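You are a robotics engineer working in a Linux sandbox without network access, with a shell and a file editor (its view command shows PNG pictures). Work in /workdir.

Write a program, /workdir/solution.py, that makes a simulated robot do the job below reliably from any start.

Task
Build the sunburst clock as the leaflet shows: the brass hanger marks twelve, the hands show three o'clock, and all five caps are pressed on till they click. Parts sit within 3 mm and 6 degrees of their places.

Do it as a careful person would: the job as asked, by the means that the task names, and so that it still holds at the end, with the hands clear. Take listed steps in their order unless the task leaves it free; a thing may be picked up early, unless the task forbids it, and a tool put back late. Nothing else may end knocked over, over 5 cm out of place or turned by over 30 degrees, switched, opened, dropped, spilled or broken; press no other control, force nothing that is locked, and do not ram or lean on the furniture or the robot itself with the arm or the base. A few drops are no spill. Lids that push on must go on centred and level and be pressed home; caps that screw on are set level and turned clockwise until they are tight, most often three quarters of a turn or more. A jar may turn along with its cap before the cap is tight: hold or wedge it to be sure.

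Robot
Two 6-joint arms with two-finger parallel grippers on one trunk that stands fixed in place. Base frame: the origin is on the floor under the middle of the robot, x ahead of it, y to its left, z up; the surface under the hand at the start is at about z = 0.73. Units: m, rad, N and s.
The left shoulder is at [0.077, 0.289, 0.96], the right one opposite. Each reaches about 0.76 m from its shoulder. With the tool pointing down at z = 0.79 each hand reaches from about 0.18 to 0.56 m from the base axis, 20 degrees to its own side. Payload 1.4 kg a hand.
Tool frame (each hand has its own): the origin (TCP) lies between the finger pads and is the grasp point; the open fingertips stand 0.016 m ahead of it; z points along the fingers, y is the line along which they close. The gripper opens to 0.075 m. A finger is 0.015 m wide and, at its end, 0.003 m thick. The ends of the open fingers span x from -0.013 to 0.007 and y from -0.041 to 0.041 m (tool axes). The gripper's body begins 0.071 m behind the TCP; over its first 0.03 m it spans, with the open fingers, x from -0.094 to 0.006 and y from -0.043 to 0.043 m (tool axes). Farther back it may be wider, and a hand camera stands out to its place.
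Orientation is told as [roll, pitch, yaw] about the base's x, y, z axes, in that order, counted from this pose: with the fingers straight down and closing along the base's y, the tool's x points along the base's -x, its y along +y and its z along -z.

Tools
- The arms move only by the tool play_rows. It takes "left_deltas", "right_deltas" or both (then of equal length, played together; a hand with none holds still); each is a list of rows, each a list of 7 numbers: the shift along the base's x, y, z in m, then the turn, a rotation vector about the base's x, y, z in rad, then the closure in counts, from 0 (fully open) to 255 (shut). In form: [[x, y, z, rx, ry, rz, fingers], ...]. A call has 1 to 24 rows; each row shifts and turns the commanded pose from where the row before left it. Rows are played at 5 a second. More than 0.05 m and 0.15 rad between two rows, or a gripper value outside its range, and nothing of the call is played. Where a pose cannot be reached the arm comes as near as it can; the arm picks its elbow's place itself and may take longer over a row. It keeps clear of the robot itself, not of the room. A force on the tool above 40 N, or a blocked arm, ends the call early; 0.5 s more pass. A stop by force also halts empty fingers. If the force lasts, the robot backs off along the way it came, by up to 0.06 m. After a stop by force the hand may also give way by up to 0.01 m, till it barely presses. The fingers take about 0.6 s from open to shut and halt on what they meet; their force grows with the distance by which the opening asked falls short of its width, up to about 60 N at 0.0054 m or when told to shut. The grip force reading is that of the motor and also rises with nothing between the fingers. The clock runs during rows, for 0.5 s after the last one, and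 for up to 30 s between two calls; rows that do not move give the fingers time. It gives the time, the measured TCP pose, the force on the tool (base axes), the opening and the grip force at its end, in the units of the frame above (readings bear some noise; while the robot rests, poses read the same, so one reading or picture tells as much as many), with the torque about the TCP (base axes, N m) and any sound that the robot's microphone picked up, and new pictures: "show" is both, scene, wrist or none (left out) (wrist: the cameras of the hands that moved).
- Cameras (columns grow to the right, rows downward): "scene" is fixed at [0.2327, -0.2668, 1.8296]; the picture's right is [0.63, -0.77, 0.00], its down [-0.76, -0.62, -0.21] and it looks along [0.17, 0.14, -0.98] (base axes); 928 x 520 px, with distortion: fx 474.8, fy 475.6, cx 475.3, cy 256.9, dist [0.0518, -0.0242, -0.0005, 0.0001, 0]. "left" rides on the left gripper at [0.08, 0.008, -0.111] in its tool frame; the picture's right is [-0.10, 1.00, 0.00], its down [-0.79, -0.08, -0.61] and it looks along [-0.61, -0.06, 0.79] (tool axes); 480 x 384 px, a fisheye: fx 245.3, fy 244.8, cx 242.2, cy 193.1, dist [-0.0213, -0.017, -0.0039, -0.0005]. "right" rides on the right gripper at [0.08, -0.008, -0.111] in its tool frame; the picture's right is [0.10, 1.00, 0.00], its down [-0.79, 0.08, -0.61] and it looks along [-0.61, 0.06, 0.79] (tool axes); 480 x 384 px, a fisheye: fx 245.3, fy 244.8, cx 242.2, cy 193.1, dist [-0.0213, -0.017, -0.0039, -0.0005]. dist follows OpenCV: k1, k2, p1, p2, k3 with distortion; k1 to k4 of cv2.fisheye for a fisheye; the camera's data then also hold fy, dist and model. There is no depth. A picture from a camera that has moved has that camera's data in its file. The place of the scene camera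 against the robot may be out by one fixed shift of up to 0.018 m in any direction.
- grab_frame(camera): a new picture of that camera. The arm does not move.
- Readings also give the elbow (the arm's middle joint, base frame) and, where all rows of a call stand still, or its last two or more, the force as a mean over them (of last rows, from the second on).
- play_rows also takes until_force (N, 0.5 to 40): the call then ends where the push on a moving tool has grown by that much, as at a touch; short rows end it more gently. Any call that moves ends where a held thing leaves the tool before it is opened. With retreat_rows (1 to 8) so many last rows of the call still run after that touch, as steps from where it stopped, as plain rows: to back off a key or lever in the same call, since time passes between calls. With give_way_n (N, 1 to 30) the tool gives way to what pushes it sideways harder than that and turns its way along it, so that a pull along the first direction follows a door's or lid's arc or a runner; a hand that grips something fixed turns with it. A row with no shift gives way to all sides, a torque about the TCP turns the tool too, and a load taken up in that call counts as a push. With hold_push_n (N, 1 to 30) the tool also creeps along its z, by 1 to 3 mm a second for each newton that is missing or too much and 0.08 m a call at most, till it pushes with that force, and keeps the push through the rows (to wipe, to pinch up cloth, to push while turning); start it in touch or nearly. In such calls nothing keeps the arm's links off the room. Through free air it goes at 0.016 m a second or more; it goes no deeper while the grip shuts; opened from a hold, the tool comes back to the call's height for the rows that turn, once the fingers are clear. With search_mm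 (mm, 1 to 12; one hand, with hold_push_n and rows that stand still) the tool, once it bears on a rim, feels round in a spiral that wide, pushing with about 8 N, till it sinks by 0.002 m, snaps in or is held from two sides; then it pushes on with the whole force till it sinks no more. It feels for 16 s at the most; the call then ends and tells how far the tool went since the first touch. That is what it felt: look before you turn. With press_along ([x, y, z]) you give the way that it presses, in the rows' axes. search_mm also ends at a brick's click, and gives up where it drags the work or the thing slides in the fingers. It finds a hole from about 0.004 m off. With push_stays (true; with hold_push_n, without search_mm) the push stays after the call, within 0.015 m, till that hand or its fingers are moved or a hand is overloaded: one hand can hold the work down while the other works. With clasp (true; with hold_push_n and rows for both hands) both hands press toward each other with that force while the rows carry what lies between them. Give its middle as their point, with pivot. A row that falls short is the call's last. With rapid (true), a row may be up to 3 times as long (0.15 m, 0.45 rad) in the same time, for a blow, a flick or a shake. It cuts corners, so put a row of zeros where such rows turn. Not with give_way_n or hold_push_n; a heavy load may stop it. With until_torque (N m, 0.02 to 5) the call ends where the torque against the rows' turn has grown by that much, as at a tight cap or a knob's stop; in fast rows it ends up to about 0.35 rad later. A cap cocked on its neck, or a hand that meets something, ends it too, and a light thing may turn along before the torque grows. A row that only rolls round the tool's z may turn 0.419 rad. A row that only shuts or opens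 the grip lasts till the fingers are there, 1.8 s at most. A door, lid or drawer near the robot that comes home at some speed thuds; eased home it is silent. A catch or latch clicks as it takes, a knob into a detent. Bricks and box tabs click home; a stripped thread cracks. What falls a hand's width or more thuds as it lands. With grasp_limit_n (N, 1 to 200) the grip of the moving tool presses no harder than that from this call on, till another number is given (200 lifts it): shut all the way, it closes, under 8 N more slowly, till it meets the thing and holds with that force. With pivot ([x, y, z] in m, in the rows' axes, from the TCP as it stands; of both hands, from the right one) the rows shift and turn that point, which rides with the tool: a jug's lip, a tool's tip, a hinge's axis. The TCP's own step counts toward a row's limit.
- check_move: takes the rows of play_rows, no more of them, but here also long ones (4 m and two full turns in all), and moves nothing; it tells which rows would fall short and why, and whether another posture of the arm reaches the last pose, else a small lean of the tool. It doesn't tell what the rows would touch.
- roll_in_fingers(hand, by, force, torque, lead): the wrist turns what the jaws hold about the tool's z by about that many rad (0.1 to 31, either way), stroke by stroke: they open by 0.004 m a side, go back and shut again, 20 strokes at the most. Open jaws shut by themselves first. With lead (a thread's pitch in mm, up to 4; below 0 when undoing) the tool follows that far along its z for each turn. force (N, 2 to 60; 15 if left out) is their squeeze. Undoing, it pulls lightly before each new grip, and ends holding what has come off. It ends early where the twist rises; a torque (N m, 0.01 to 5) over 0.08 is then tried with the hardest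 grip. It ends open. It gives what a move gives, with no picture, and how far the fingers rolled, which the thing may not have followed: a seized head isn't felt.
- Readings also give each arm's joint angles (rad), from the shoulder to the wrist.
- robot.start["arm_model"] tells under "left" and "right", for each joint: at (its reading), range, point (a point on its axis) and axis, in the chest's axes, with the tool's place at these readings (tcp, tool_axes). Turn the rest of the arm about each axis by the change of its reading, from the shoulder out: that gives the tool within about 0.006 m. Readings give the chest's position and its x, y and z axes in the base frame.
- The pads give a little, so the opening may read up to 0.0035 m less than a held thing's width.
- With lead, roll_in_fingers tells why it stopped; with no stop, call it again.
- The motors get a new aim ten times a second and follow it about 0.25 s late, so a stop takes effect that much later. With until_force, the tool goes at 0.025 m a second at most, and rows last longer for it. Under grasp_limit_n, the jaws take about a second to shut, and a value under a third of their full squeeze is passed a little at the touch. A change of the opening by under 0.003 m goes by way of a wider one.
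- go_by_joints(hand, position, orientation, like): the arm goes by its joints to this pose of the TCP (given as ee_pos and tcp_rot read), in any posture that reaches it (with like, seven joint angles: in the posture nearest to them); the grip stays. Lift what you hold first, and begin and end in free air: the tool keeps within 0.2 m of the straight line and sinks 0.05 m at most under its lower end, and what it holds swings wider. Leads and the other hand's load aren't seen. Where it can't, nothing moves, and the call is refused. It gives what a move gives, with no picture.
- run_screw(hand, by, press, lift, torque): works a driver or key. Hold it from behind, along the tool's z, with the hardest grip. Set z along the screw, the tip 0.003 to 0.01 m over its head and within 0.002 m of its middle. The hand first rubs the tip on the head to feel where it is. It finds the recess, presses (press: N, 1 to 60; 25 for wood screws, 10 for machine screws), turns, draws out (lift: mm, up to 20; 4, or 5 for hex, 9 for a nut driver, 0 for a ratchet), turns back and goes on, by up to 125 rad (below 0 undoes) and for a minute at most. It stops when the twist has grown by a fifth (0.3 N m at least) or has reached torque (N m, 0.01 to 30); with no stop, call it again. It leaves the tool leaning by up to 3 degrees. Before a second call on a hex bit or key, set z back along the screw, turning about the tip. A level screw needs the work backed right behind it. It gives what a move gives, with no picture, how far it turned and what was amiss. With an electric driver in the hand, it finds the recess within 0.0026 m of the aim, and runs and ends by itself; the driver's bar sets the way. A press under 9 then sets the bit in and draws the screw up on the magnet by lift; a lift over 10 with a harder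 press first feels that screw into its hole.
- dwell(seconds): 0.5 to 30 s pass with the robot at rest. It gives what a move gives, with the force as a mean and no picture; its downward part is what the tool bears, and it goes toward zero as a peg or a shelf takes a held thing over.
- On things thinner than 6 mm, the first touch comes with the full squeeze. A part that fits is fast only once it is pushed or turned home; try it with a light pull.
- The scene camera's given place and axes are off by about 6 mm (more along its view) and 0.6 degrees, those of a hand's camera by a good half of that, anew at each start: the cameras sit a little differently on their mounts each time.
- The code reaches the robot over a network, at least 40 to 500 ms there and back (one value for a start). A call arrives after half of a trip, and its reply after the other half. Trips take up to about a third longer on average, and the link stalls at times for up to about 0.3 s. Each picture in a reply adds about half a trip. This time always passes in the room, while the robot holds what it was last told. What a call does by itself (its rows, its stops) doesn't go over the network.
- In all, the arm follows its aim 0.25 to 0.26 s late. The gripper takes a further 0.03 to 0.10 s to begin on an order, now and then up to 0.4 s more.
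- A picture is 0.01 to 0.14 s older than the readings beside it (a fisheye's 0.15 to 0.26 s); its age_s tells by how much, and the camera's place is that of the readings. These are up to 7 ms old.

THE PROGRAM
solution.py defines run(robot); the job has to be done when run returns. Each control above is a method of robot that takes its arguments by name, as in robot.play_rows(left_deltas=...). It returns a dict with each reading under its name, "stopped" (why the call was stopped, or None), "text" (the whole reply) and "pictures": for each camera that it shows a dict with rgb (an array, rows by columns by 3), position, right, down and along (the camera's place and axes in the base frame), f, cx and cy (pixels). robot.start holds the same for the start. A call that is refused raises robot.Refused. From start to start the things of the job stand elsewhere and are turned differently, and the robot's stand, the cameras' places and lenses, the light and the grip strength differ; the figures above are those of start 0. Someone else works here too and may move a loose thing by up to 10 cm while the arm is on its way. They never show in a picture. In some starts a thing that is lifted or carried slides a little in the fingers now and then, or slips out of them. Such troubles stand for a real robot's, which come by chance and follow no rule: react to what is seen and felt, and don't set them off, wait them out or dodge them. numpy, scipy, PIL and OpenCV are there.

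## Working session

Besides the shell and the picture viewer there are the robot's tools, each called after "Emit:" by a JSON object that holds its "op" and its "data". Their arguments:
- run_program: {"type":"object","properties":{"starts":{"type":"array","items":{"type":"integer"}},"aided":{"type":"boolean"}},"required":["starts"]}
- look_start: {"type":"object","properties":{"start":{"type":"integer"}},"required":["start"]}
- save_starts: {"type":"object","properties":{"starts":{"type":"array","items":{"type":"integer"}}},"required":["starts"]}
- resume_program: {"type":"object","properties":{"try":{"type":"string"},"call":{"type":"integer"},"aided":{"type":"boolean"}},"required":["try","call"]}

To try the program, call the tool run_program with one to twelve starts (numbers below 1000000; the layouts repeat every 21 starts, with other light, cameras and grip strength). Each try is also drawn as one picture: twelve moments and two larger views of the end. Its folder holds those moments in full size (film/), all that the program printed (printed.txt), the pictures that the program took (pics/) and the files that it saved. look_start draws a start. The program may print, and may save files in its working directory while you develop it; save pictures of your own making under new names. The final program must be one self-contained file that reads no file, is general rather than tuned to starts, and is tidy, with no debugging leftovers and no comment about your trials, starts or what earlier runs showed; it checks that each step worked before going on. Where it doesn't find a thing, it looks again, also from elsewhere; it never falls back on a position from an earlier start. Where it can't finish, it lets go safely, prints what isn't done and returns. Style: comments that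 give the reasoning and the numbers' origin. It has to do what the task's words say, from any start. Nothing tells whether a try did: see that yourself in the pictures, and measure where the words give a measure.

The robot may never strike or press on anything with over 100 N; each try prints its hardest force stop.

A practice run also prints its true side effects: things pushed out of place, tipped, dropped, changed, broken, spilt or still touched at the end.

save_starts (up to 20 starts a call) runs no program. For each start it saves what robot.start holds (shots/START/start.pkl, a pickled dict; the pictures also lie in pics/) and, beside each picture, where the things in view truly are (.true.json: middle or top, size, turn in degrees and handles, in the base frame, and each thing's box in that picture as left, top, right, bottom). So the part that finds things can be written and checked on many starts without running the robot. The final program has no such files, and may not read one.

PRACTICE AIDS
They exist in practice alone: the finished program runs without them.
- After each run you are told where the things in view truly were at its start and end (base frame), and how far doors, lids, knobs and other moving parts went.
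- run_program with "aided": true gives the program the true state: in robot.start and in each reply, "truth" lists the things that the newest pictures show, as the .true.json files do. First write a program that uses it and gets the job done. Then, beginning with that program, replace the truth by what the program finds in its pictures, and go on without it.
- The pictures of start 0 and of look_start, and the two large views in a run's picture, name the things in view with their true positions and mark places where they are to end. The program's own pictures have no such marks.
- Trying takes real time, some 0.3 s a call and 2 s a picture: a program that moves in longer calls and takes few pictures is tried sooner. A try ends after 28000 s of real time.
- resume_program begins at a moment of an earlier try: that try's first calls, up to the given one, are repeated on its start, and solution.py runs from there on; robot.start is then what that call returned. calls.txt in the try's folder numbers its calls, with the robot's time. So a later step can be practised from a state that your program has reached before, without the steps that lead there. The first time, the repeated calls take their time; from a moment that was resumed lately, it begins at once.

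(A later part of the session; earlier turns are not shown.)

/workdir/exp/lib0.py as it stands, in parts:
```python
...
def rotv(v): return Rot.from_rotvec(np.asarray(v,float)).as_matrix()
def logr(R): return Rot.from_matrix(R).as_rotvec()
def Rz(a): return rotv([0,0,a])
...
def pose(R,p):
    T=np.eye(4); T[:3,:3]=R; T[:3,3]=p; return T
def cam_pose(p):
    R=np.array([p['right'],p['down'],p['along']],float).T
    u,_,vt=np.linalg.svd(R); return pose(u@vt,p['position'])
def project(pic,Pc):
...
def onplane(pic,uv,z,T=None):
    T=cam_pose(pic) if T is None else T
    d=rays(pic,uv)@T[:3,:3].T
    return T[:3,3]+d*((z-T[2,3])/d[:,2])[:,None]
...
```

Emit:
{"op": "run_program", "data": {"starts": [1,2,3,4], "aided": true}}

```text
start 1: the program ran to its end; ended at 138 s after 51 calls; force stops 0; side effects: none; picture: runs/005_start1/film.png
truly, at the start (base frame, m): padauk clock wedge middle [0.3, -0.105, 0.74], turned 85.0 degrees; maple clock wedge middle [0.32, -0.53, 0.745], turned -171.0 degrees; walnut clock wedge middle [0.363, 0.021, 0.746], turned -88.0 degrees; padauk clock wedge middle [0.696, -0.496, 0.737], turned 27.0 degrees; maple clock wedge middle [0.528, 0.242, 0.742], turned 66.0 degrees; walnut clock wedge middle [0.377, -0.368, 0.746], turned 0.0 degrees; padauk clock wedge middle [0.415, 0.244, 0.742], turned -71.0 degrees; maple clock wedge middle [0.503, -0.599, 0.744], turned 35.0 degrees; walnut clock wedge middle [0.508, 0.036, 0.746], turned -57.0 degrees; padauk clock wedge middle [0.377, -0.452, 0.746], turned 180.0 degrees; maple clock wedge middle [0.692, 0.127, 0.737], turned -34.0 degrees; walnut clock wedge middle [0.661, -0.362, 0.737], turned -86.0 degrees; clock rosette middle [0.647, -0.279, 0.74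], turned 2.0 degrees; short hour hand middle [0.565, -0.418, 0.75], turned -90.0 degrees; long minute hand middle [0.597, -0.518, 0.75], turned -90.0 degrees; brass clock cap middle [0.612, 0.201, 0.745], turned -155.0 degrees
truly, at the end (base frame, m): padauk clock wedge middle [0.3, -0.105, 0.74], turned 85.0 degrees; maple clock wedge middle [0.32, -0.53, 0.745], turned -171.0 degrees; walnut clock wedge middle [0.363, 0.021, 0.746], turned -88.0 degrees; padauk clock wedge middle [0.696, -0.496, 0.737], turned 27.0 degrees; maple clock wedge middle [0.528, 0.242, 0.742], turned 66.0 degrees; walnut clock wedge middle [0.377, -0.368, 0.746], turned 0.0 degrees; padauk clock wedge middle [0.415, 0.244, 0.742], turned -71.0 degrees; maple clock wedge middle [0.503, -0.599, 0.744], turned 35.0 degrees; walnut clock wedge middle [0.508, 0.036, 0.746], turned -57.0 degrees; padauk clock wedge middle [0.377, -0.452, 0.746], turned 180.0 degrees; maple clock wedge middle [0.692, 0.127, 0.737], turned -34.0 degrees; walnut clock wedge middle [0.661, -0.362, 0.737], turned -86.0 degrees; clock rosette middle [0.647, -0.279, 0.74], turned 2.0 degrees; short hour hand middle [0.565, -0.418, 0.75], turned -90.0 degrees; long minute hand middle [0.597, -0.518, 0.75], turned -90.0 degrees; brass clock cap middle [0.612, 0.201, 0.745], turned -155.0 degrees
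.4  -0.29] F [-3.1, 0.5, 0.2] w 0.0559 
r open128 t 88.3 pos [ 0.4007 -0.45    0.8996] err [ 0.7  0.  -0.4] [-0.52 -0.17 -0.4 ] F [-4.1, 2.7, -2.2] w 0.037 
r open192 t 89.9 pos [ 0.4007 -0.45    0.8996] err [ 0.7  0.  -0.4] [-0.52 -0.17 -0.17] F [-2.1, 2.0, -0.1] w 0.0189 
r open255 t 91.5 pos [ 0.4007 -0.4501  0.8996] err [ 0.7 -0.1 -0.4] [-0.52 -0.17 -0.17] F [-1.8, 1.0, -0.1] w 0.0 
r park t 93.6 pos [ 0.2847 -0.4543  0.9573] err [ 4.7 -4.3 -2.7] [-0.54  0.01  0.29] F [3.6, -1.6, 0.7] w 0.0745 
l cal t 95.9 pos [0.46   0.2797 0.9118] err [-1.6 -0.3 -0.3] [-0.45 -0.34  0.58] F [-7.6, 1.0, -2.0] w 0.0751 
l cal t 98.5 pos [0.4182 0.2488 0.8541] err [ 0.1  0.8 -3.3] [-0.2   0.64  0.55] F [4.7, 0.1, 0.4] w 0.0751 
l cal t 103.6 pos [0.4037 0.2148 0.9037] err [ 1.7 -1.2 -2.8] [-0.19  0.32 -0.44] F [5.1, -0.5, 0.7] w 0.0751 
l cal t 105.2 pos [0.4227 0.2106 0.8962] err [-85.   26.6  35.8] [  45.39   -9.93 -132.59] F [3.6, -1.2, 0.5] w 0.0751 
l cal t 106.0 pos [0.4227 0.2107 0.8961] err [-170.3   58.7   13.6] [  55.55  -19.45 -162.04] F [1.6, -1.0, 0.1] w 0.0751 
l cal t 106.8 pos [0.423  0.2126 0.8964] err [-19.4  92.6  65.2] [-12.4    5.83  52.91] F [1.2, -0.3, 0.2] w 0.0751 
l cal t 109.3 pos [0.4083 0.182  0.9809] err [-19.9  94.   67.2] [-0.61  1.73 56.02] F [-5.7, 1.9, -2.5] w 0.0751 
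l cal t 111.3 pos [0.5229 0.1497 0.9705] err [-24.3  93.7  66.5] [-18.79  11.38  50.28] F [-5.7, 0.2, -2.2] w 0.0751 
l cal t 112.7 pos [0.3888 0.123  0.933 ] err [21. 99. 74.] [-8.01  2.57 47.72] F [6.5, -0.8, 0.7] w 0.0751 
l cal t 115.0 pos [0.4392 0.0923 0.9393] err [ 19.  100.3  79.8] [-22.01  15.49  40.63] F [-1.5, -1.0, 1.2] w 0.0751 
l cal t 118.6 pos [0.4105 0.0624 0.9528] err [ 20.5 102.4  77.3] [-7.92 12.92 46.96] F [-5.6, 3.7, -2.1] w 0.0751 
l cal t 120.8 pos [0.4952 0.0307 0.9593] err [ 15.4 102.7  78.9] [-14.98  16.16  42.79] F [-10.1, 4.9, -3.5] w 0.0751 
l cal t 124.0 pos [ 0.4321 -0.0015  0.9493] err [ 23.5 102.5  71.9] [-8.7   5.06 45.54] F [4.9, -2.7, 2.2] w 0.0751 
l cal t 125.9 pos [ 0.4529 -0.0316  0.9179] err [ 25.4 104.4  85.5] [-15.21  11.5   43.58] F [0.4, 0.4, 2.0] w 0.0751 
l cal t 127.6 pos [ 0.3839 -0.0648  0.9073] err [ 24.7 103.2  73.2] [-11.86  13.27  43.97] F [4.1, -3.3, -0.2] w 0.0751 
l cal t 132.8 pos [ 0.3739 -0.096   0.9917] err [ 22.6 104.   80. ] [-7.26 20.2  42.41] F [2.4, -1.6, 0.8] w 0.0751 
real 231.76531720161438
l park t 137.6 pos [0.3204 0.3995 1.0075] err [20.4 99.5 77.5] [-4.26  1.9  46.13] F [-4.1, -2.6, -3.0] w 0.0751

start 2: the program ran to its end; ended at 134 s after 52 calls; force stops 0; side effects: none; picture: runs/005_start2/film.png
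truly, at the start (base frame, m): padauk clock wedge middle [0.708, 0.157, 0.737], turned 130.0 degrees; maple clock wedge middle [0.3, -0.59, 0.741], turned -18.0 degrees; walnut clock wedge middle [0.628, 0.002, 0.746], turned -147.0 degrees; padauk clock wedge middle [0.489, -0.381, 0.746], turned -29.0 degrees; maple clock wedge middle [0.51, 0.231, 0.743], turned 136.0 degrees; walnut clock wedge middle [0.377, -0.368, 0.746], turned 0.0 degrees; padauk clock wedge middle [0.34, -0.007, 0.746], turned 97.0 degrees; maple clock wedge middle [0.667, -0.447, 0.737], turned -109.0 degrees; walnut clock wedge middle [0.384, 0.196, 0.746], turned 85.0 degrees; padauk clock wedge middle [0.318, -0.451, 0.745], turned -147.0 degrees; maple clock wedge middle [0.498, -0.017, 0.746], turned -9.0 degrees; walnut clock wedge middle [0.482, -0.595, 0.745], turned -171.0 degrees; clock rosette middle [0.656, -0.247, 0.735], turned -166.0 degrees; short hour hand middle [0.565, -0.418, 0.75], turned -90.0 degrees; long minute hand middle [0.597, -0.518, 0.75], turned -90.0 degrees; brass clock cap middle [0.423, 0.128, 0.745], turned 64.0 degrees
truly, at the end (base frame, m): padauk clock wedge middle [0.708, 0.157, 0.737], turned 130.0 degrees; maple clock wedge middle [0.3, -0.59, 0.741], turned -18.0 degrees; walnut clock wedge middle [0.628, 0.002, 0.746], turned -147.0 degrees; padauk clock wedge middle [0.489, -0.381, 0.746], turned -29.0 degrees; maple clock wedge middle [0.51, 0.231, 0.743], turned 136.0 degrees; walnut clock wedge middle [0.377, -0.368, 0.746], turned 0.0 degrees; padauk clock wedge middle [0.34, -0.007, 0.746], turned 97.0 degrees; maple clock wedge middle [0.667, -0.447, 0.737], turned -109.0 degrees; walnut clock wedge middle [0.384, 0.196, 0.746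], turned 85.0 degrees; padauk clock wedge middle [0.318, -0.451, 0.745], turned -147.0 degrees; maple clock wedge middle [0.498, -0.017, 0.746], turned -9.0 degrees; walnut clock wedge middle [0.482, -0.595, 0.745], turned -171.0 degrees; clock rosette middle [0.656, -0.247, 0.735], turned -166.0 degrees; short hour hand middle [0.565, -0.418, 0.75], turned -90.0 degrees; long minute hand middle [0.597, -0.518, 0.75], turned -90.0 degrees; brass clock cap middle [0.423, 0.128, 0.745], turned 64.0 degrees
 -53.3 -118.2  -38.9] [-5.85  6.39 31.03] F [-0.9, 0.8, 0.6] w 0.056 
r open128 t 84.1 pos [ 0.3468 -0.5681  0.861 ] err [ -53.2 -118.1  -39. ] [-5.82  6.28 31.02] F [0.8, -0.2, 0.3] w 0.037 
r open192 t 85.7 pos [ 0.3457 -0.5673  0.8613] err [ -54.3 -117.3  -38.7] [-5.59  6.52 31.12] F [-5.0, 2.7, 0.0] w 0.019 
r open255 t 87.3 pos [ 0.3463 -0.5677  0.8616] err [ -53.7 -117.7  -38.4] [-5.62  6.45 30.96] F [0.1, 0.6, 1.0] w 0.0 
r park t 89.3 pos [ 0.2288 -0.5722  0.917 ] err [ -51.2 -122.2  -43. ] [-3.21  8.14 32.22] F [3.3, -2.6, 0.1] w 0.075 
l cal t 91.8 pos [0.4662 0.2813 0.8332] err [-3.2  1.3  2.4] [-0.25  0.35 -0.07] F [-4.9, 1.0, 0.3] w 0.075 
l cal t 93.6 pos [0.4373 0.2504 0.9034] err [-1.3  2.4  1. ] [-0.15 -0.48  0.  ] F [-5.5, 1.6, -0.3] w 0.075 
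l cal t 96.0 pos [0.4896 0.2189 0.8867] err [-1.3  2.9  2.6] [-0.3  -0.28  0.56] F [0.9, 0.5, 1.6] w 0.075 
l cal t 97.8 pos [0.4013 0.1848 0.9005] err [ 1.6  0.8 -3.2] [-0.24  0.53 -0.21] F [4.3, -0.3, 0.0] w 0.075 
l cal t 100.0 pos [0.4123 0.1527 0.8349] err [-0.9  0.7 -2.4] [-0.06  0.54 -0.83] F [4.0, -2.1, -1.4] w 0.075 
l cal t 102.2 pos [0.4694 0.1236 0.9226] err [-1.4  3.6  1.3] [-0.81 -0.24  0.53] F [-6.2, 2.6, -1.7] w 0.075 
l cal t 104.0 pos [0.3744 0.0895 0.906 ] err [ 3.8  1.5 -2.8] [0.33 0.4  0.05] F [4.5, -0.8, 0.2] w 0.075 
l cal t 108.2 pos [0.3481 0.0563 0.8395] err [2.2 0.3 4.9] [-0.51 -0.08  0.58] F [0.5, -0.1, 3.1] w 0.075 
l cal t 110.6 pos [0.4254 0.0254 0.8397] err [-1.1  1.4  2.7] [ 0.08 -0.52 -0.78] F [-5.1, 3.4, -0.6] w 0.075 
l cal t 113.6 pos [ 0.3373 -0.0052  0.8377] err [1.7 2.8 1.5] [ 0.27 -0.61 -0.25] F [-3.8, 4.3, 0.0] w 0.075 
l cal t 117.2 pos [ 0.5448 -0.0384  0.8458] err [-3.9  1.6  4. ] [ 0.39 -0.01  0.07] F [-6.7, 5.5, 0.5] w 0.075 
l cal t 119.6 pos [ 0.4985 -0.0494  0.8569] err [ 67.6  22.6 -32.2] [ 22.9  -21.05 -81.3 ] F [2.6, -0.2, -1.3] w 0.075 
l cal t 123.1 pos [ 0.4441 -0.076   0.8482] err [ 93.8  28.  -30. ] [ -1.2  -11.74 -38.89] F [3.3, -3.2, -1.7] w 0.075 
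l cal t 126.6 pos [ 0.4585 -0.0967  0.8146] err [ 75.5  39.3 -19.7] [ 18.37 -21.06 -75.24] F [3.0, -3.5, -1.2] w 0.075 
l cal t 127.6 pos [ 0.4628 -0.1011  0.8254] err [ 24.7  66.9 -68.9] [ 36.28 -28.71 -97.21] F [-3.1, 3.5, 0.8] w 0.075 
l cal t 129.3 pos [ 0.4414 -0.0943  0.8014] err [ 88.  105.7 -43. ] [-16.15  16.8  106.05] F [2.3, -3.6, -3.0] w 0.075 
real 235.26234793663025
l park t 134.5 pos [0.3927 0.4012 0.899 ] err [ 92.7 101.2 -31. ] [  7.93   7.21 108.17] F [-3.8, -3.1, -0.7] w 0.075

start 3: the program ran to its end; ended at 157 s after 52 calls; force stops 0; side effects: none; picture: runs/005_start3/film.png
truly, at the start (base frame, m): padauk clock wedge middle [0.289, -0.23, 0.742], turned 25.0 degrees; maple clock wedge middle [0.277, -0.373, 0.737], turned 87.0 degrees; walnut clock wedge middle [0.305, -0.015, 0.743], turned -21.0 degrees; padauk clock wedge middle [0.501, -0.416, 0.746], turned -87.0 degrees; maple clock wedge middle [0.544, 0.092, 0.746], turned -63.0 degrees; walnut clock wedge middle [0.394, -0.65, 0.737], turned -153.0 degrees; padauk clock wedge middle [0.286, 0.096, 0.737], turned 96.0 degrees; maple clock wedge middle [0.483, -0.536, 0.746], turned 180.0 degrees; walnut clock wedge middle [0.451, 0.089, 0.746], turned -73.0 degrees; padauk clock wedge middle [0.381, -0.397, 0.746], turned -116.0 degrees; maple clock wedge middle [0.433, 0.227, 0.741], turned -180.0 degrees; walnut clock wedge middle [0.53, -0.615, 0.737], turned -16.0 degrees; clock rosette middle [0.655, -0.302, 0.735], turned -68.0 degrees; short hour hand middle [0.565, -0.418, 0.75], turned -90.0 degrees; long minute hand middle [0.597, -0.518, 0.75], turned -90.0 degrees; brass clock cap middle [0.407, -0.039, 0.745], turned 124.0 degrees
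truly, at the end (base frame, m): padauk clock wedge middle [0.289, -0.23, 0.742], turned 25.0 degrees; maple clock wedge middle [0.277, -0.373, 0.737], turned 87.0 degrees; walnut clock wedge middle [0.305, -0.015, 0.743], turned -21.0 degrees; padauk clock wedge middle [0.501, -0.416, 0.746], turned -87.0 degrees; maple clock wedge middle [0.544, 0.092, 0.746], turned -63.0 degrees; walnut clock wedge middle [0.394, -0.65, 0.737], turned -153.0 degrees; padauk clock wedge middle [0.286, 0.096, 0.737], turned 96.0 degrees; maple clock wedge middle [0.483, -0.536, 0.746], turned 180.0 degrees; walnut clock wedge middle [0.451, 0.089, 0.746], turned -73.0 degrees; padauk clock wedge middle [0.381, -0.397, 0.746], turned -116.0 degrees; maple clock wedge middle [0.433, 0.227, 0.741], turned -180.0 degrees; walnut clock wedge middle [0.53, -0.615, 0.737], turned -16.0 degrees; clock rosette middle [0.655, -0.302, 0.735], turned -68.0 degrees; short hour hand middle [0.565, -0.418, 0.75], turned -90.0 degrees; long minute hand middle [0.597, -0.518, 0.75], turned -90.0 degrees; brass clock cap middle [0.407, -0.039, 0.745], turned 124.0 degrees
55 -12.87 -61.49] F [0.4, 1.1, 0.1] w 0.037 
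r open192 t 101.0 pos [ 0.5178 -0.5481  0.8907] err [117.8 -98.1  -9.3] [ 15.65 -12.94 -61.54] F [-1.8, 2.5, -0.7] w 0.0189 
r open255 t 103.0 pos [ 0.5123 -0.5442  0.8828] err [112.3 -94.2 -17.2] [ 15.76 -10.7  -61.93] F [-3.2, 4.1, -2.0] w 0.0 
r park t 105.4 pos [ 0.3752 -0.5328  0.948 ] err [ 95.2 -82.8 -12. ] [ 13.78 -11.12 -61.63] F [5.4, -5.7, 1.9] w 0.0751 
l cal t 108.2 pos [0.434  0.2785 0.8429] err [-2.5 -1.5  0.5] [-0.07  0.45 -0.06] F [-6.1, 0.2, 0.1] w 0.0751 
l cal t 112.6 pos [0.5169 0.2482 0.8817] err [ 0.1  0.2 -5.9] [0.26 0.77 0.76] F [5.2, -1.3, 0.5] w 0.0751 
l cal t 114.8 pos [0.4926 0.219  0.9236] err [0.4 3.  1. ] [ 0.5  -0.37 -0.1 ] F [-6.5, 3.1, -1.8] w 0.0751 
l cal t 117.2 pos [0.5892 0.1836 0.878 ] err [ 2.1 -0.4  8.7] [-0.28 -0.65  0.52] F [0.1, -0.5, 2.3] w 0.0751 
l cal t 119.8 pos [0.4793 0.1547 0.8279] err [ 2.7  2.7 -4.9] [0.55 0.21 0.09] F [3.2, -0.7, -1.4] w 0.0751 
l cal t 121.9 pos [0.3771 0.1186 0.8433] err [ 0.1 -1.4 -2.3] [-0.11  0.88  0.36] F [4.1, -2.7, 0.4] w 0.0751 
l cal t 124.9 pos [0.4916 0.0887 0.8929] err [-0.1  0.7  4.9] [-0.01 -0.64 -0.42] F [-7.8, 2.9, -0.9] w 0.0751 
l cal t 128.9 pos [0.3421 0.0568 0.874 ] err [ 3.9  0.8 -2.6] [ 0.71  0.2  -0.26] F [5.5, -1.3, -0.4] w 0.0751 
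l cal t 131.7 pos [0.4035 0.0222 0.8449] err [ 2.8 -1.8  6.2] [-0.09 -0.61  0.53] F [-1.1, 0.9, 1.3] w 0.0751 
l cal t 136.7 pos [ 0.3817 -0.0107  0.882 ] err [ 1.3 -2.7 -2.8] [-0.1   0.5   0.69] F [3.5, -4.2, -0.1] w 0.0751 
l cal t 139.0 pos [ 0.4958 -0.0461  0.8659] err [ 5.7 -6.1 13.7] [-1.09 -1.43  0.37] F [-2.8, 1.6, 1.6] w 0.0751 
l cal t 140.6 pos [ 0.4964 -0.0501  0.8683] err [-2.4 21.9 29. ] [  35.99  -22.5  -115.92] F [-1.6, 1.0, 2.3] w 0.0751 
l cal t 142.3 pos [ 0.4268 -0.0592  0.8666] err [ 55.9  44.8 -18.8] [  12.25  -13.46 -124.25] F [5.3, -4.5, -1.4] w 0.0751 
l cal t 145.3 pos [ 0.465  -0.0871  0.8733] err [ 47.4  48.9 -30.3] [  42.14  -33.76 -112.58] F [-3.9, 4.0, -3.6] w 0.0751 
l cal t 147.7 pos [ 0.4644 -0.1128  0.8758] err [62.2 55.2 13.5] [  34.14  -46.9  -144.93] F [-2.6, 3.0, 1.2] w 0.0751 
l cal t 149.8 pos [ 0.4568 -0.1054  0.8535] err [ 72.4  91.7 -42.9] [-3.87 17.38 44.72] F [1.3, -3.5, -3.9] w 0.0751 
l cal t 150.8 pos [ 0.4604 -0.1114  0.8752] err [ 77.8  88.6 -24.6] [-4.94 13.04 32.79] F [-2.8, 2.9, 2.0] w 0.0751 
real 254.28052258491516
l park t 156.6 pos [0.3744 0.3899 0.8977] err [ 74.4  89.9 -32.3] [-4.08 -0.64 35.64] F [-4.4, -2.0, -0.6] w 0.0751

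start 4: the program ran to its end; ended at 179 s after 52 calls; force stops 0; side effects: none; picture: runs/005_start4/film.png
truly, at the start (base frame, m): padauk clock wedge middle [0.648, 0.117, 0.742], turned 146.0 degrees; maple clock wedge middle [0.409, -0.458, 0.746], turned -125.0 degrees; walnut clock wedge middle [0.667, -0.033, 0.737], turned 89.0 degrees; padauk clock wedge middle [0.676, -0.478, 0.737], turned -49.0 degrees; maple clock wedge middle [0.464, -0.014, 0.746], turned -15.0 degrees; walnut clock wedge middle [0.273, -0.527, 0.737], turned 59.0 degrees; padauk clock wedge middle [0.317, 0.068, 0.746], turned 17.0 degrees; maple clock wedge middle [0.267, -0.358, 0.737], turned -79.0 degrees; walnut clock wedge middle [0.297, 0.208, 0.74], turned -64.0 degrees; padauk clock wedge middle [0.415, -0.627, 0.742], turned 69.0 degrees; maple clock wedge middle [0.483, 0.072, 0.746], turned 0.0 degrees; walnut clock wedge middle [0.483, -0.368, 0.746], turned 180.0 degrees; clock rosette middle [0.65, -0.145, 0.735], turned -172.0 degrees; short hour hand middle [0.565, -0.418, 0.75], turned -90.0 degrees; long minute hand middle [0.597, -0.518, 0.75], turned -90.0 degrees; brass clock cap middle [0.379, 0.223, 0.736], turned 131.0 degrees
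truly, at the end (base frame, m): padauk clock wedge middle [0.648, 0.117, 0.742], turned 146.0 degrees; maple clock wedge middle [0.409, -0.458, 0.746], turned -125.0 degrees; walnut clock wedge middle [0.667, -0.033, 0.737], turned 89.0 degrees; padauk clock wedge middle [0.676, -0.478, 0.737], turned -49.0 degrees; maple clock wedge middle [0.464, -0.014, 0.746], turned -15.0 degrees; walnut clock wedge middle [0.273, -0.527, 0.737], turned 59.0 degrees; padauk clock wedge middle [0.317, 0.068, 0.746], turned 17.0 degrees; maple clock wedge middle [0.267, -0.358, 0.737], turned -79.0 degrees; walnut clock wedge middle [0.297, 0.208, 0.74], turned -64.0 degrees; padauk clock wedge middle [0.415, -0.627, 0.742], turned 69.0 degrees; maple clock wedge middle [0.483, 0.072, 0.746], turned 0.0 degrees; walnut clock wedge middle [0.483, -0.368, 0.746], turned 180.0 degrees; clock rosette middle [0.65, -0.145, 0.735], turned -172.0 degrees; short hour hand middle [0.565, -0.418, 0.75], turned -90.0 degrees; long minute hand middle [0.597, -0.518, 0.75], turned -90.0 degrees; brass clock cap middle [0.379, 0.223, 0.736], turned 131.0 degrees
3.4 pos [ 0.3994 -0.4531  0.9026] err [-0.6 -3.1  2.6] [-0.69 -0.51 -0.17] F [-2.8, 1.4, -0.4] w 0.0371 
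r open192 t 105.7 pos [ 0.3994 -0.4531  0.9026] err [-0.6 -3.1  2.6] [-0.69 -0.51 -0.17] F [-2.5, 0.7, -0.8] w 0.0189 
r open255 t 107.8 pos [ 0.3994 -0.4532  0.9026] err [-0.6 -3.2  2.6] [-0.69 -0.51 -0.17] F [-1.8, 0.9, -0.6] w 0.0 
r park t 110.2 pos [ 0.2829 -0.4554  0.9593] err [ 2.9 -5.4 -0.7] [-0.54  0.19  0.81] F [4.7, -2.8, 1.2] w 0.0749 
l cal t 113.0 pos [0.4776 0.2804 0.8847] err [-1.   0.4  3. ] [-0.36 -0.25 -0.17] F [-2.2, 0.8, 1.8] w 0.0749 
l cal t 118.4 pos [0.566  0.2489 0.839 ] err [1.  0.9 7.4] [-0.19 -0.47  0.48] F [-0.5, 0.1, 1.9] w 0.0749 
l cal t 124.1 pos [0.4804 0.2159 0.8668] err [-3.  -0.1 -5.1] [ 0.58  1.01 -0.76] F [6.8, -1.9, 1.1] w 0.0749 
l cal t 129.5 pos [0.4123 0.1858 0.9211] err [ 0.1  1.8 -1.5] [0.63 0.75 0.97] F [3.7, -0.8, 1.3] w 0.0749 
l cal t 132.0 pos [0.5098 0.1514 0.8891] err [-1.3 -0.6  3.5] [ 0.34 -0.42 -0.47] F [-9.6, 3.9, -2.5] w 0.0749 
l cal t 136.2 pos [0.4938 0.1193 0.9047] err [-1.2 -0.7 -4.6] [ 0.52  0.38 -0.48] F [5.5, -2.5, 1.9] w 0.0749 
l cal t 140.1 pos [0.4259 0.0855 0.8765] err [ 2.9 -2.5  6.8] [-1.12 -0.79  0.48] F [-1.0, 0.5, 0.8] w 0.0749 
l cal t 142.7 pos [0.5265 0.0506 0.9097] err [ 9.  -5.4 13.9] [-1.75 -3.16 -0.68] F [-11.1, 5.1, -2.3] w 0.0749 
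l cal t 144.9 pos [0.4509 0.0281 0.9119] err [ -2.2   4.1 -11.4] [ 1.34  2.01 -0.17] F [11.8, -7.4, 1.7] w 0.0749 
l cal t 147.3 pos [ 0.528  -0.0058  0.8349] err [-4.1  2.2  4.4] [ 0.2  -0.01 -0.59] F [-8.0, 3.6, 0.2] w 0.0749 
l cal t 150.9 pos [ 0.3588 -0.039   0.8927] err [-2.1  1.  -7.1] [0.27 1.34 0.62] F [-1.8, 1.0, -1.8] w 0.0749 
l cal t 153.4 pos [ 0.3447 -0.0722  0.8598] err [ 2.5 -0.2  5.7] [-1.06 -0.22 -0.07] F [-6.9, 8.2, -1.9] w 0.0749 
l cal t 157.8 pos [ 0.3541 -0.1042  0.925 ] err [ 2.7 -0.2 -3.3] [0.88 0.1  0.76] F [7.0, -11.5, 3.9] w 0.0749 
l cal t 161.1 pos [ 0.3623 -0.1371  0.8987] err [-2.5 -1.1 -7.6] [ 0.87  0.91 -0.7 ] F [4.6, -7.5, 0.6] w 0.0749 
l cal t 165.4 pos [ 0.3527 -0.1692  0.8525] err [-1.7 -1.2 -8.9] [ 0.74  0.57 -0.08] F [3.8, -5.8, -1.2] w 0.0749 
l cal t 171.0 pos [ 0.3484 -0.1976  0.8324] err [ 0.8 -0.5 -9. ] [0.9  1.01 0.39] F [-0.2, 0.5, 0.5] w 0.0749 
l cal t 172.9 pos [ 0.3472 -0.2004  0.8292] err [  0.3  -0.4 -10.3] [1.   1.12 0.62] F [2.3, -3.4, -0.6] w 0.0749 
real 275.3577711582184
l park t 178.8 pos [0.3005 0.2967 0.9257] err [ 0.5 -3.3 -4.3] [ 0.46  0.57 -0.58] F [-0.1, -0.3, -1.8] w 0.0749
```

```bash
cd /workdir; grep -E "^(host|real)" runs/*/printed.txt
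```

```text
runs/005_start1/printed.txt:host vm /workdir/runs/005_start1 2 1798050788.8799784
runs/005_start1/printed.txt:real 135.63798236846924
runs/005_start1/printed.txt:real 231.76531720161438
runs/005_start2/printed.txt:host vm /workdir/runs/005_start2 2 1798050791.5983577
runs/005_start2/printed.txt:real 134.94642615318298
runs/005_start2/printed.txt:real 235.26234793663025
runs/005_start3/printed.txt:host vm /workdir/runs/005_start3 2 1798050788.158549
runs/005_start3/printed.txt:real 146.97180247306824
runs/005_start3/printed.txt:real 254.28052258491516
runs/005_start4/printed.txt:host vm /workdir/runs/005_start4 2 1798050791.3333998
runs/005_start4/printed.txt:real 150.7524654865265
runs/005_start4/printed.txt:real 275.3577711582184
```

```bash
cd /workdir
python3 - <<'EOF'
import sys; sys.path.insert(0,'exp')
from lib0 import *
np.set_printoptions(precision=4,suppress=True,linewidth=160)
for s,uv in ((2,[(308,183),(709,160),(310,334)]),(3,[(239,163),(716,230),(703,417)]),(14,[(447,123),(338,199),(697,418)])):
    d=pickle.load(open(f'shots/{s}/start.pkl','rb')); print(s,onplane(d['pictures']['scene'],uv,0.739).tolist())
L=pickle.load(open('/workdir/runs/004_start7/log.pkl','rb'))
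e=[e for e in L if e['tag']=='high'][0]; p=e['d']['pictures']['right']; T=cam_pose(p)
T=pose(rotv(np.radians([-1.39,-3.78,0.73]))@T[:3,:3],T[:3,3]+np.array([-3.2,8.3,-20.2])*1e-3)
def ortho(p,T,z,x0,x1,y0,y1,res):
    xs=np.arange(x1,x0,-res); ys=np.arange(y1,y0,-res)
    X,Y=np.meshgrid(xs,ys,indexing='ij'); P=np.stack([X,Y,0*X+z],-1).reshape(-1,3)
    uv=project(p,(P-T[:3,3])@T[:3,:3]).reshape(X.shape+(2,)).astype(np.float32)
    return cv2.remap(p['rgb'],uv[...,0],uv[...,1],cv2.INTER_CUBIC)
im=ortho(p,T,0.765,0.462-0.14,0.462+0.14,-0.185-0.14,-0.185+0.14,0.00028)[:,:,::-1].copy()
for r in (0.01,0.02,0.1,0.11): cv2.circle(im,(500,500),int(r/0.00028),(0,255,0),1)
cv2.imwrite('view/a.png',im)
EOF
```

```text
2 [[0.6221165004815781, 0.2171466333961359, 0.7390000000000001], [0.6205639447803395, -0.5931559575211173, 0.7390000000000001], [0.32023188932565444, 0.2151057380786194, 0.7390000000000001]]
3 [[0.6207253061047491, 0.20483121596782639, 0.7389999999999999], [0.6210535487569786, -0.5958215013236168, 0.7389999999999999], [0.31914267424347825, -0.5980031953972154, 0.7389999999999999]]
14 [[0.6317876541957892, 0.22046181755240934, 0.7390000000000001], [0.32858387593908045, 0.22666290737125283, 0.7390000000000001], [0.6146615324778629, -0.6015458763562946, 0.7390000000000001]]
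```

View /workdir/view/a.png

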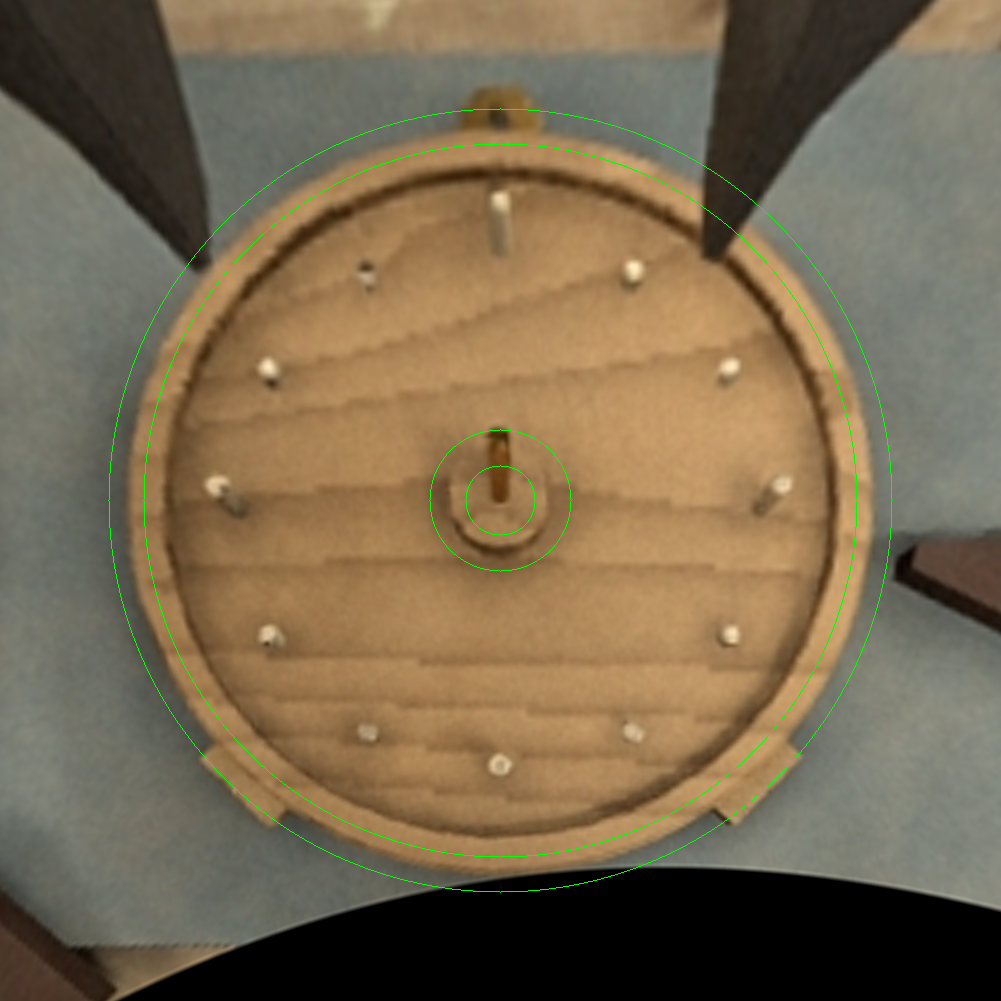

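```bash
cd /workdir && cat > exp/vis0.py <<'EOF'
from lib0 import *
def inv(T): return pose(T[:3,:3].T,-T[:3,:3].T@T[:3,3])
def app(T,X): return X@T[:3,:3].T+T[:3,3]
def circle(r,n,c=(0,0)):
    a=np.arange(n)*2*np.pi/n; return np.stack([c[0]+r*np.cos(a),c[1]+r*np.sin(a)],1)
def prism(poly,z0,z1,counts,hollow=False,bottom=True,top=True,nv=2,g=0):
    "rows: X(3) t(3) na(3) nb(3) rule group. rule 0: any face visible, 1: silhouette only"
    poly=np.asarray(poly,float); nxt=np.roll(poly,-1,0); d=nxt-poly; d/=np.linalg.norm(d,axis=1)[:,None]
    n=np.stack([d[:,1],-d[:,0]],1)*(-1 if hollow else 1); rows=[]
    counts=np.broadcast_to(counts,len(poly))
    for i in range(len(poly)):
        for f in (np.arange(counts[i])+.5)/max(1,counts[i]):
            p=poly[i]+f*(nxt[i]-poly[i])
            if top: rows.append([*p,z1,*d[i],0,*n[i],0,0,0,1,0,g])
            if bottom: rows.append([*p,z0,*d[i],0,*n[i],0,0,0,-1,0,g+1])
        if not hollow:
            for f in (np.arange(nv)+.5)/max(nv,1):
                rows.append([*poly[i],z0+(.15+.7*f)*(z1-z0),0,0,1,*n[i],0,*n[i-1],0,1,g+2])
    return np.array(rows)
def ring(r,z0,z1,n,c=(0,0),**k): return prism(circle(r/np.cos(np.pi/n),n,c),z0,z1,1,**k)
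def visible(E,cam):
    v=cam-E[:,:3]; a=(v*E[:,6:9]).sum(1)>0; b=(v*E[:,9:12]).sum(1)>0
    return np.where(E[:,12]>0,a!=b,a|b)
class View:
    def __init__(s,pic,mask=None):
        s.pic=pic; s.img=cv2.GaussianBlur(pic['rgb'].astype(np.float32),(0,0),0.6); s.T=cam_pose(pic)
        h,w=s.img.shape[:2]; yy,xx=np.mgrid[:h,:w]
        s.free=(np.hypot(xx-pic['cx'],yy-pic['cy'])<238)&(xx>3)&(yy>3)&(xx<w-4)&(yy<h-4)
        if mask is not None: s.free&=~mask
    def ok(s,uv):
        h,w=s.free.shape; i=np.clip(np.round(uv).astype(int),0,[w-1,h-1]); return s.free[i[:,1],i[:,0]]
    def peaks(s,uv,n,reach):
        t=np.arange(-reach-1,reach+1.01,.5); tg=np.stack([-n[:,1],n[:,0]],1); prof=0
        for o in (-1,0,1):
            m=((uv+o*tg)[:,None]+t[None,:,None]*n[:,None]).astype(np.float32)
            prof=prof+cv2.remap(s.img,m[...,0],m[...,1],cv2.INTER_CUBIC,borderMode=cv2.BORDER_REPLICATE)/3
        g=np.linalg.norm(prof[:,2:]-prof[:,:-2],axis=2)
        a,b,c=g[:,:-2],g[:,1:-1],g[:,2:]; pk=(b>a)&(b>=c)
        pos=t[2:-2]+.5*np.where(pk,(a-c)/np.minimum(2*(a+c-2*b),-1e-6),0)
        return pos,pk*b*b/(b*b+15.**2)
def samples(view,E,Tco):
    idx=np.nonzero(visible(E,inv(Tco)[:3,3]))[0]; P=app(Tco,E[idx,:3]); uv=project(view.pic,P)
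    tg=project(view.pic,P+1e-4*E[idx,3:6]@Tco[:3,:3].T)-uv; l=np.linalg.norm(tg,axis=1)+1e-12
    k=view.ok(uv)&(l*1e4*np.linalg.norm(P,axis=1)>60)
    return idx[k],P[k],uv[k],np.stack([tg[k,1],-tg[k,0]],1)/l[k,None]
def nudge(T,x): return pose(rotv(x[3:])@T[:3,:3],T[:3,3]+x[:3])
def fit(view,E,Tco,sig=(.01,.1),sched=(8,4,2.5)):
    "pose of the object in the camera frame; turns about the object's origin"
    T0=Tco; W=np.diag([sig[0]**-2]*3+[sig[1]**-2]*3)
    for reach in sched:
        idx,P,uv,n=samples(view,E,Tco)
        if len(idx)<8: return Tco,None
        pos,wt=view.peaks(uv,n,reach)
        G=np.stack([((project(view.pic,P+1e-5*e)-uv)*n).sum(1)*1e5 for e in np.eye(3)],1)
        J=np.hstack([G,np.cross(P-Tco[:3,3],G)]); x=np.zeros(6)
        x0=np.r_[Tco[:3,3]-T0[:3,3],logr(Tco[:3,:3]@T0[:3,:3].T)]
        for sg in np.geomspace(reach/2,max(reach/5,.5),5):
            r=wt*np.exp(-.5*((pos-(J@x)[:,None])/sg)**2); S=r.sum(1); y=(r*pos).sum(1)/(S+1e-9); w=S/(S+.15)
            H=(J.T*w)@J/(2*sg*sg)
            x=np.linalg.solve(H+W,J.T@(w*y)/(2*sg*sg)-W@x0)
        Tco=nudge(Tco,x)
    return Tco,dict(idx=idx,pt=uv+n*y[:,None],n=n,w=w,score=S.mean(),rms=np.sqrt((w*(y-J@x)**2).sum()/w.sum()),H=H)
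def draw(view,items,sc=3):
    im=cv2.resize(view.pic['rgb'][:,:,::-1],None,fx=sc,fy=sc,interpolation=cv2.INTER_CUBIC)
    for E,Tco in items:
        for u in samples(view,E,Tco)[2]: cv2.circle(im,tuple(np.round(((u+.5)*sc-.5)*8).astype(int).tolist()),8,(0,255,0),-1,cv2.LINE_AA,3)
    return im
PAR=dict(Ro=.111,Ri=.1005,zr=.024,zf=.016,rp=.08,pr=.0025,zt=.038,zs=.022,hr=.014,zh=.028,ar=.0028,za=.063,
  wo=.099,wi=.0165,gap=.0005,wc=.0575,wz=.014,hx=.08,hole=.0034,mx0=-.14,mx1=.16,my0=-.405,my1=.405)
def base_model(p):
    E=[ring(p['Ro'],0,p['zr'],96,nv=0,g=0),ring(p['Ri'],p['zf'],p['zr'],96,hollow=True,g=3),ring(p['hr'],p['zf'],p['zh'],24,g=6),
       ring(p['ar'],p['zh'],p['za'],16,nv=10,bottom=False,g=9)]
    for h in range(12):
        E.append(ring(p['pr'],p['zf'],p['zt'] if h%3==0 else p['zs'],10,p['rp']*np.array([np.cos(h*np.pi/6),np.sin(h*np.pi/6)]),nv=4 if h%3==0 else 1,g=12 if h%3==0 else 15))
    return np.vstack(E)
def mat_model(p):
    return prism([(p['mx0'],p['my0']),(p['mx1'],p['my0']),(p['mx1'],p['my1']),(p['mx0'],p['my1'])],-.009,0,[25,70,25,70],bottom=False,nv=0,g=20)
def wedge_model(p,hole=False):
    h=np.pi/12; ao=h-np.arcsin(p['gap']/p['wo']); ai=h-np.arcsin(p['gap']/p['wi'])
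    poly=[(p['wi']*np.cos(ai),-p['wi']*np.sin(ai))]+[(p['wo']*np.cos(a),p['wo']*np.sin(a)) for a in np.linspace(-ao,ao,13)]+[(p['wi']*np.cos(ai),p['wi']*np.sin(ai))]
    E=prism(poly,-p['wz']/2,p['wz']/2,[20]+[1]*12+[20,3],nv=3,g=30)
    if hole: E=np.vstack([E,ring(p['hole'],0,p['wz']/2,12,(p['hx'],0),hollow=True,bottom=False,g=33)])
    E[:,0]-=p['wc']; return E
def finger_mask(pics):
    m=np.percentile(np.array([p['rgb'].max(2) for p in pics]),85,axis=0)<105
    m[:140]=False; return cv2.dilate(m.astype(np.uint8),np.ones((7,7)))>0
EOF
cat > exp/cal1.py <<'EOF'
import sys; sys.path.insert(0,'/workdir/exp')
from vis0 import *
np.set_printoptions(precision=2,suppress=True,linewidth=160)
Tb=pose(np.eye(3),[0.46,-0.187,0.739]); EB=base_model(PAR); EM=mat_model(PAR)
gx,gy=np.meshgrid(np.arange(.28,.66,.012),np.arange(-.64,.26,.012)); G=np.stack([gx.ravel(),gy.ravel(),0*gx.ravel()+.739],1)
q=G-Tb[:3,3]; inb=np.hypot(q[:,0],q[:,1])<.111; G[inb,2]=.755
sign=np.where((q[:,0]>-.14)&(q[:,0]<.16)&(abs(q[:,1])<.405)&~inb,1.,-1.)
OUT=[]
for s in (1,2,3,4):
  L=pickle.load(open(f'/workdir/runs/005_start{s}/log.pkl','rb')); st=pickle.load(open(f'/workdir/shots/{s}/start.pkl','rb'))
  truth={}
  for e in L:
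    for t in e['d'].get('truth') or []: truth[tuple(t['centre'])]=t
  for side in ('right','left'):
    Es=[e for e in L if e['tag']=='cal' and side in (e['d'].get('pictures') or {})]
    mask=finger_mask([e['d']['pictures'][side] for e in Es]); V=[View(e['d']['pictures'][side],mask) for e in Es]
    B=[cv2.GaussianBlur(np.tanh(((v.img[...,2]-v.img[...,0])/(v.img[...,2]+v.img[...,0]+10)+.11)*15),(0,0),2)*v.free for v in V]
    def camT(v,e,x):
        tcp=np.array(e['d'][side+'_ee_pos']); az=np.arctan2(tcp[1]-(.3 if side=='left' else -.3),tcp[0]-.06)
        R=rotv(Rz(az)@np.radians(x[:3])); return pose(R@v.T[:3,:3],tcp+R@(v.T[:3,3]-tcp)+Rz(az)@x[3:]*2e-3)
    def sc(x):
        t=0
        for v,e,b in list(zip(V,Es,B))[::2]:
            uv=project(v.pic,app(inv(camT(v,e,x)),G)).astype(np.float32)[None]
            t+=cv2.remap(b,uv[...,0],uv[...,1],cv2.INTER_LINEAR)[0]@sign
        return -t
    from scipy.optimize import minimize
    x=minimize(sc,np.zeros(6),method='Powell',options=dict(xtol=.05,ftol=1e-4)).x; print(s,side,x)
    for v,e in zip(V,Es):
        items=[('base',EB,Tb),('mat',EM,Tb)]
        for t in truth.values():
            if 'wedge' in t['name'] and t['tilt']==0: items.append((t,wedge_model(PAR,'pad' in t['name']),pose(Rz(np.radians(t['yaw'])),t['centre'])))
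        T=camT(v,e,x); tcp=np.array(e['d'][side+'_ee_pos']); W=pose(np.eye(3),tcp)
        E=np.vstack([np.hstack([app(inv(W)@To,M[:,:3]),M[:,3:6]@To[:3,:3].T,M[:,6:9]@To[:3,:3].T,M[:,9:12]@To[:3,:3].T,M[:,12:]]) for _,M,To in items])
        Tc,info=fit(v,E,inv(T)@W,(.005,.03),(12,8,5,3,2.5))
        OUT.append(dict(s=s,side=side,e=e,T=W@inv(Tc),truth=list(truth.values()),mask=mask,st=st['arm_model'],score=info['score']))
        if s==1 and side=='right' and e is Es[8]: cv2.imwrite('/workdir/view/a.png',draw(v,[(E,Tc)]))
    print(np.array([o['score'] for o in OUT[-len(V):]]))
pickle.dump(OUT,open('/workdir/exp/cal1.pkl','wb'))
EOF
time python3 exp/cal1.py
```

```text
1 right [ 1.56 -5.89 -1.21 -2.99  3.03  5.63]
[0.35 0.38 0.5  0.42 0.44 0.32 0.49 0.44 0.39 0.34 0.32 0.3  0.29 0.32 0.33 0.43 0.32 0.34 0.33 0.33 0.4  0.32 0.4  0.37 0.11]
1 left [1.66 5.28 0.13 2.49 4.82 0.98]
[0.35 0.28 0.39 0.34 0.37 0.32 0.43 0.34 0.35 0.4  0.28 0.34 0.39 0.37 0.31 0.38]
2 right [-2.25  3.92  2.47 -3.65 -2.52 -3.81]
[0.09 0.12 0.14 0.27 0.39 0.3  0.38 0.34 0.32 0.45 0.4  0.5  0.34 0.42 0.35 0.44 0.36 0.33 0.41 0.48 0.46 0.45 0.47 0.45 0.25]
2 left [-0.59 -2.59  1.05 -6.09  2.02  5.34]
[0.55 0.49 0.33 0.37 0.41 0.38 0.41 0.35 0.33 0.33 0.3  0.08 0.3  0.09 0.14 0.14]
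3 right [-0.82  2.43  1.69 -2.02 -1.16 -1.55]
[0.6  0.56 0.4  0.48 0.51 0.34 0.36 0.34 0.36 0.37 0.35 0.38 0.47 0.46 0.37 0.49 0.38 0.45 0.48 0.4  0.38 0.43 0.45 0.36 0.37]
3 left [ 0.97 -2.06  1.67 -0.46 -2.52  3.45]
[0.53 0.55 0.44 0.34 0.42 0.47 0.34 0.43 0.33 0.35 0.37 0.29 0.35 0.36 0.36 0.34]
4 right [ 1.98 -0.1  -3.11  1.   -1.54  2.47]
[0.66 0.58 0.5  0.33 0.33 0.32 0.33 0.4  0.38 0.47 0.35 0.38 0.31 0.39 0.43 0.37 0.4  0.38 0.45 0.43 0.37 0.4  0.41 0.39 0.43]
4 left [ 1.47  5.31  2.57 -2.31  4.67  0.24]
[0.06 0.49 0.44 0.43 0.55 0.54 0.53 0.07 0.11 0.43 0.36 0.38 0.4  0.29 0.17 0.15]
real	0m15.693s
user	0m12.587s
sys	0m0.634s
```

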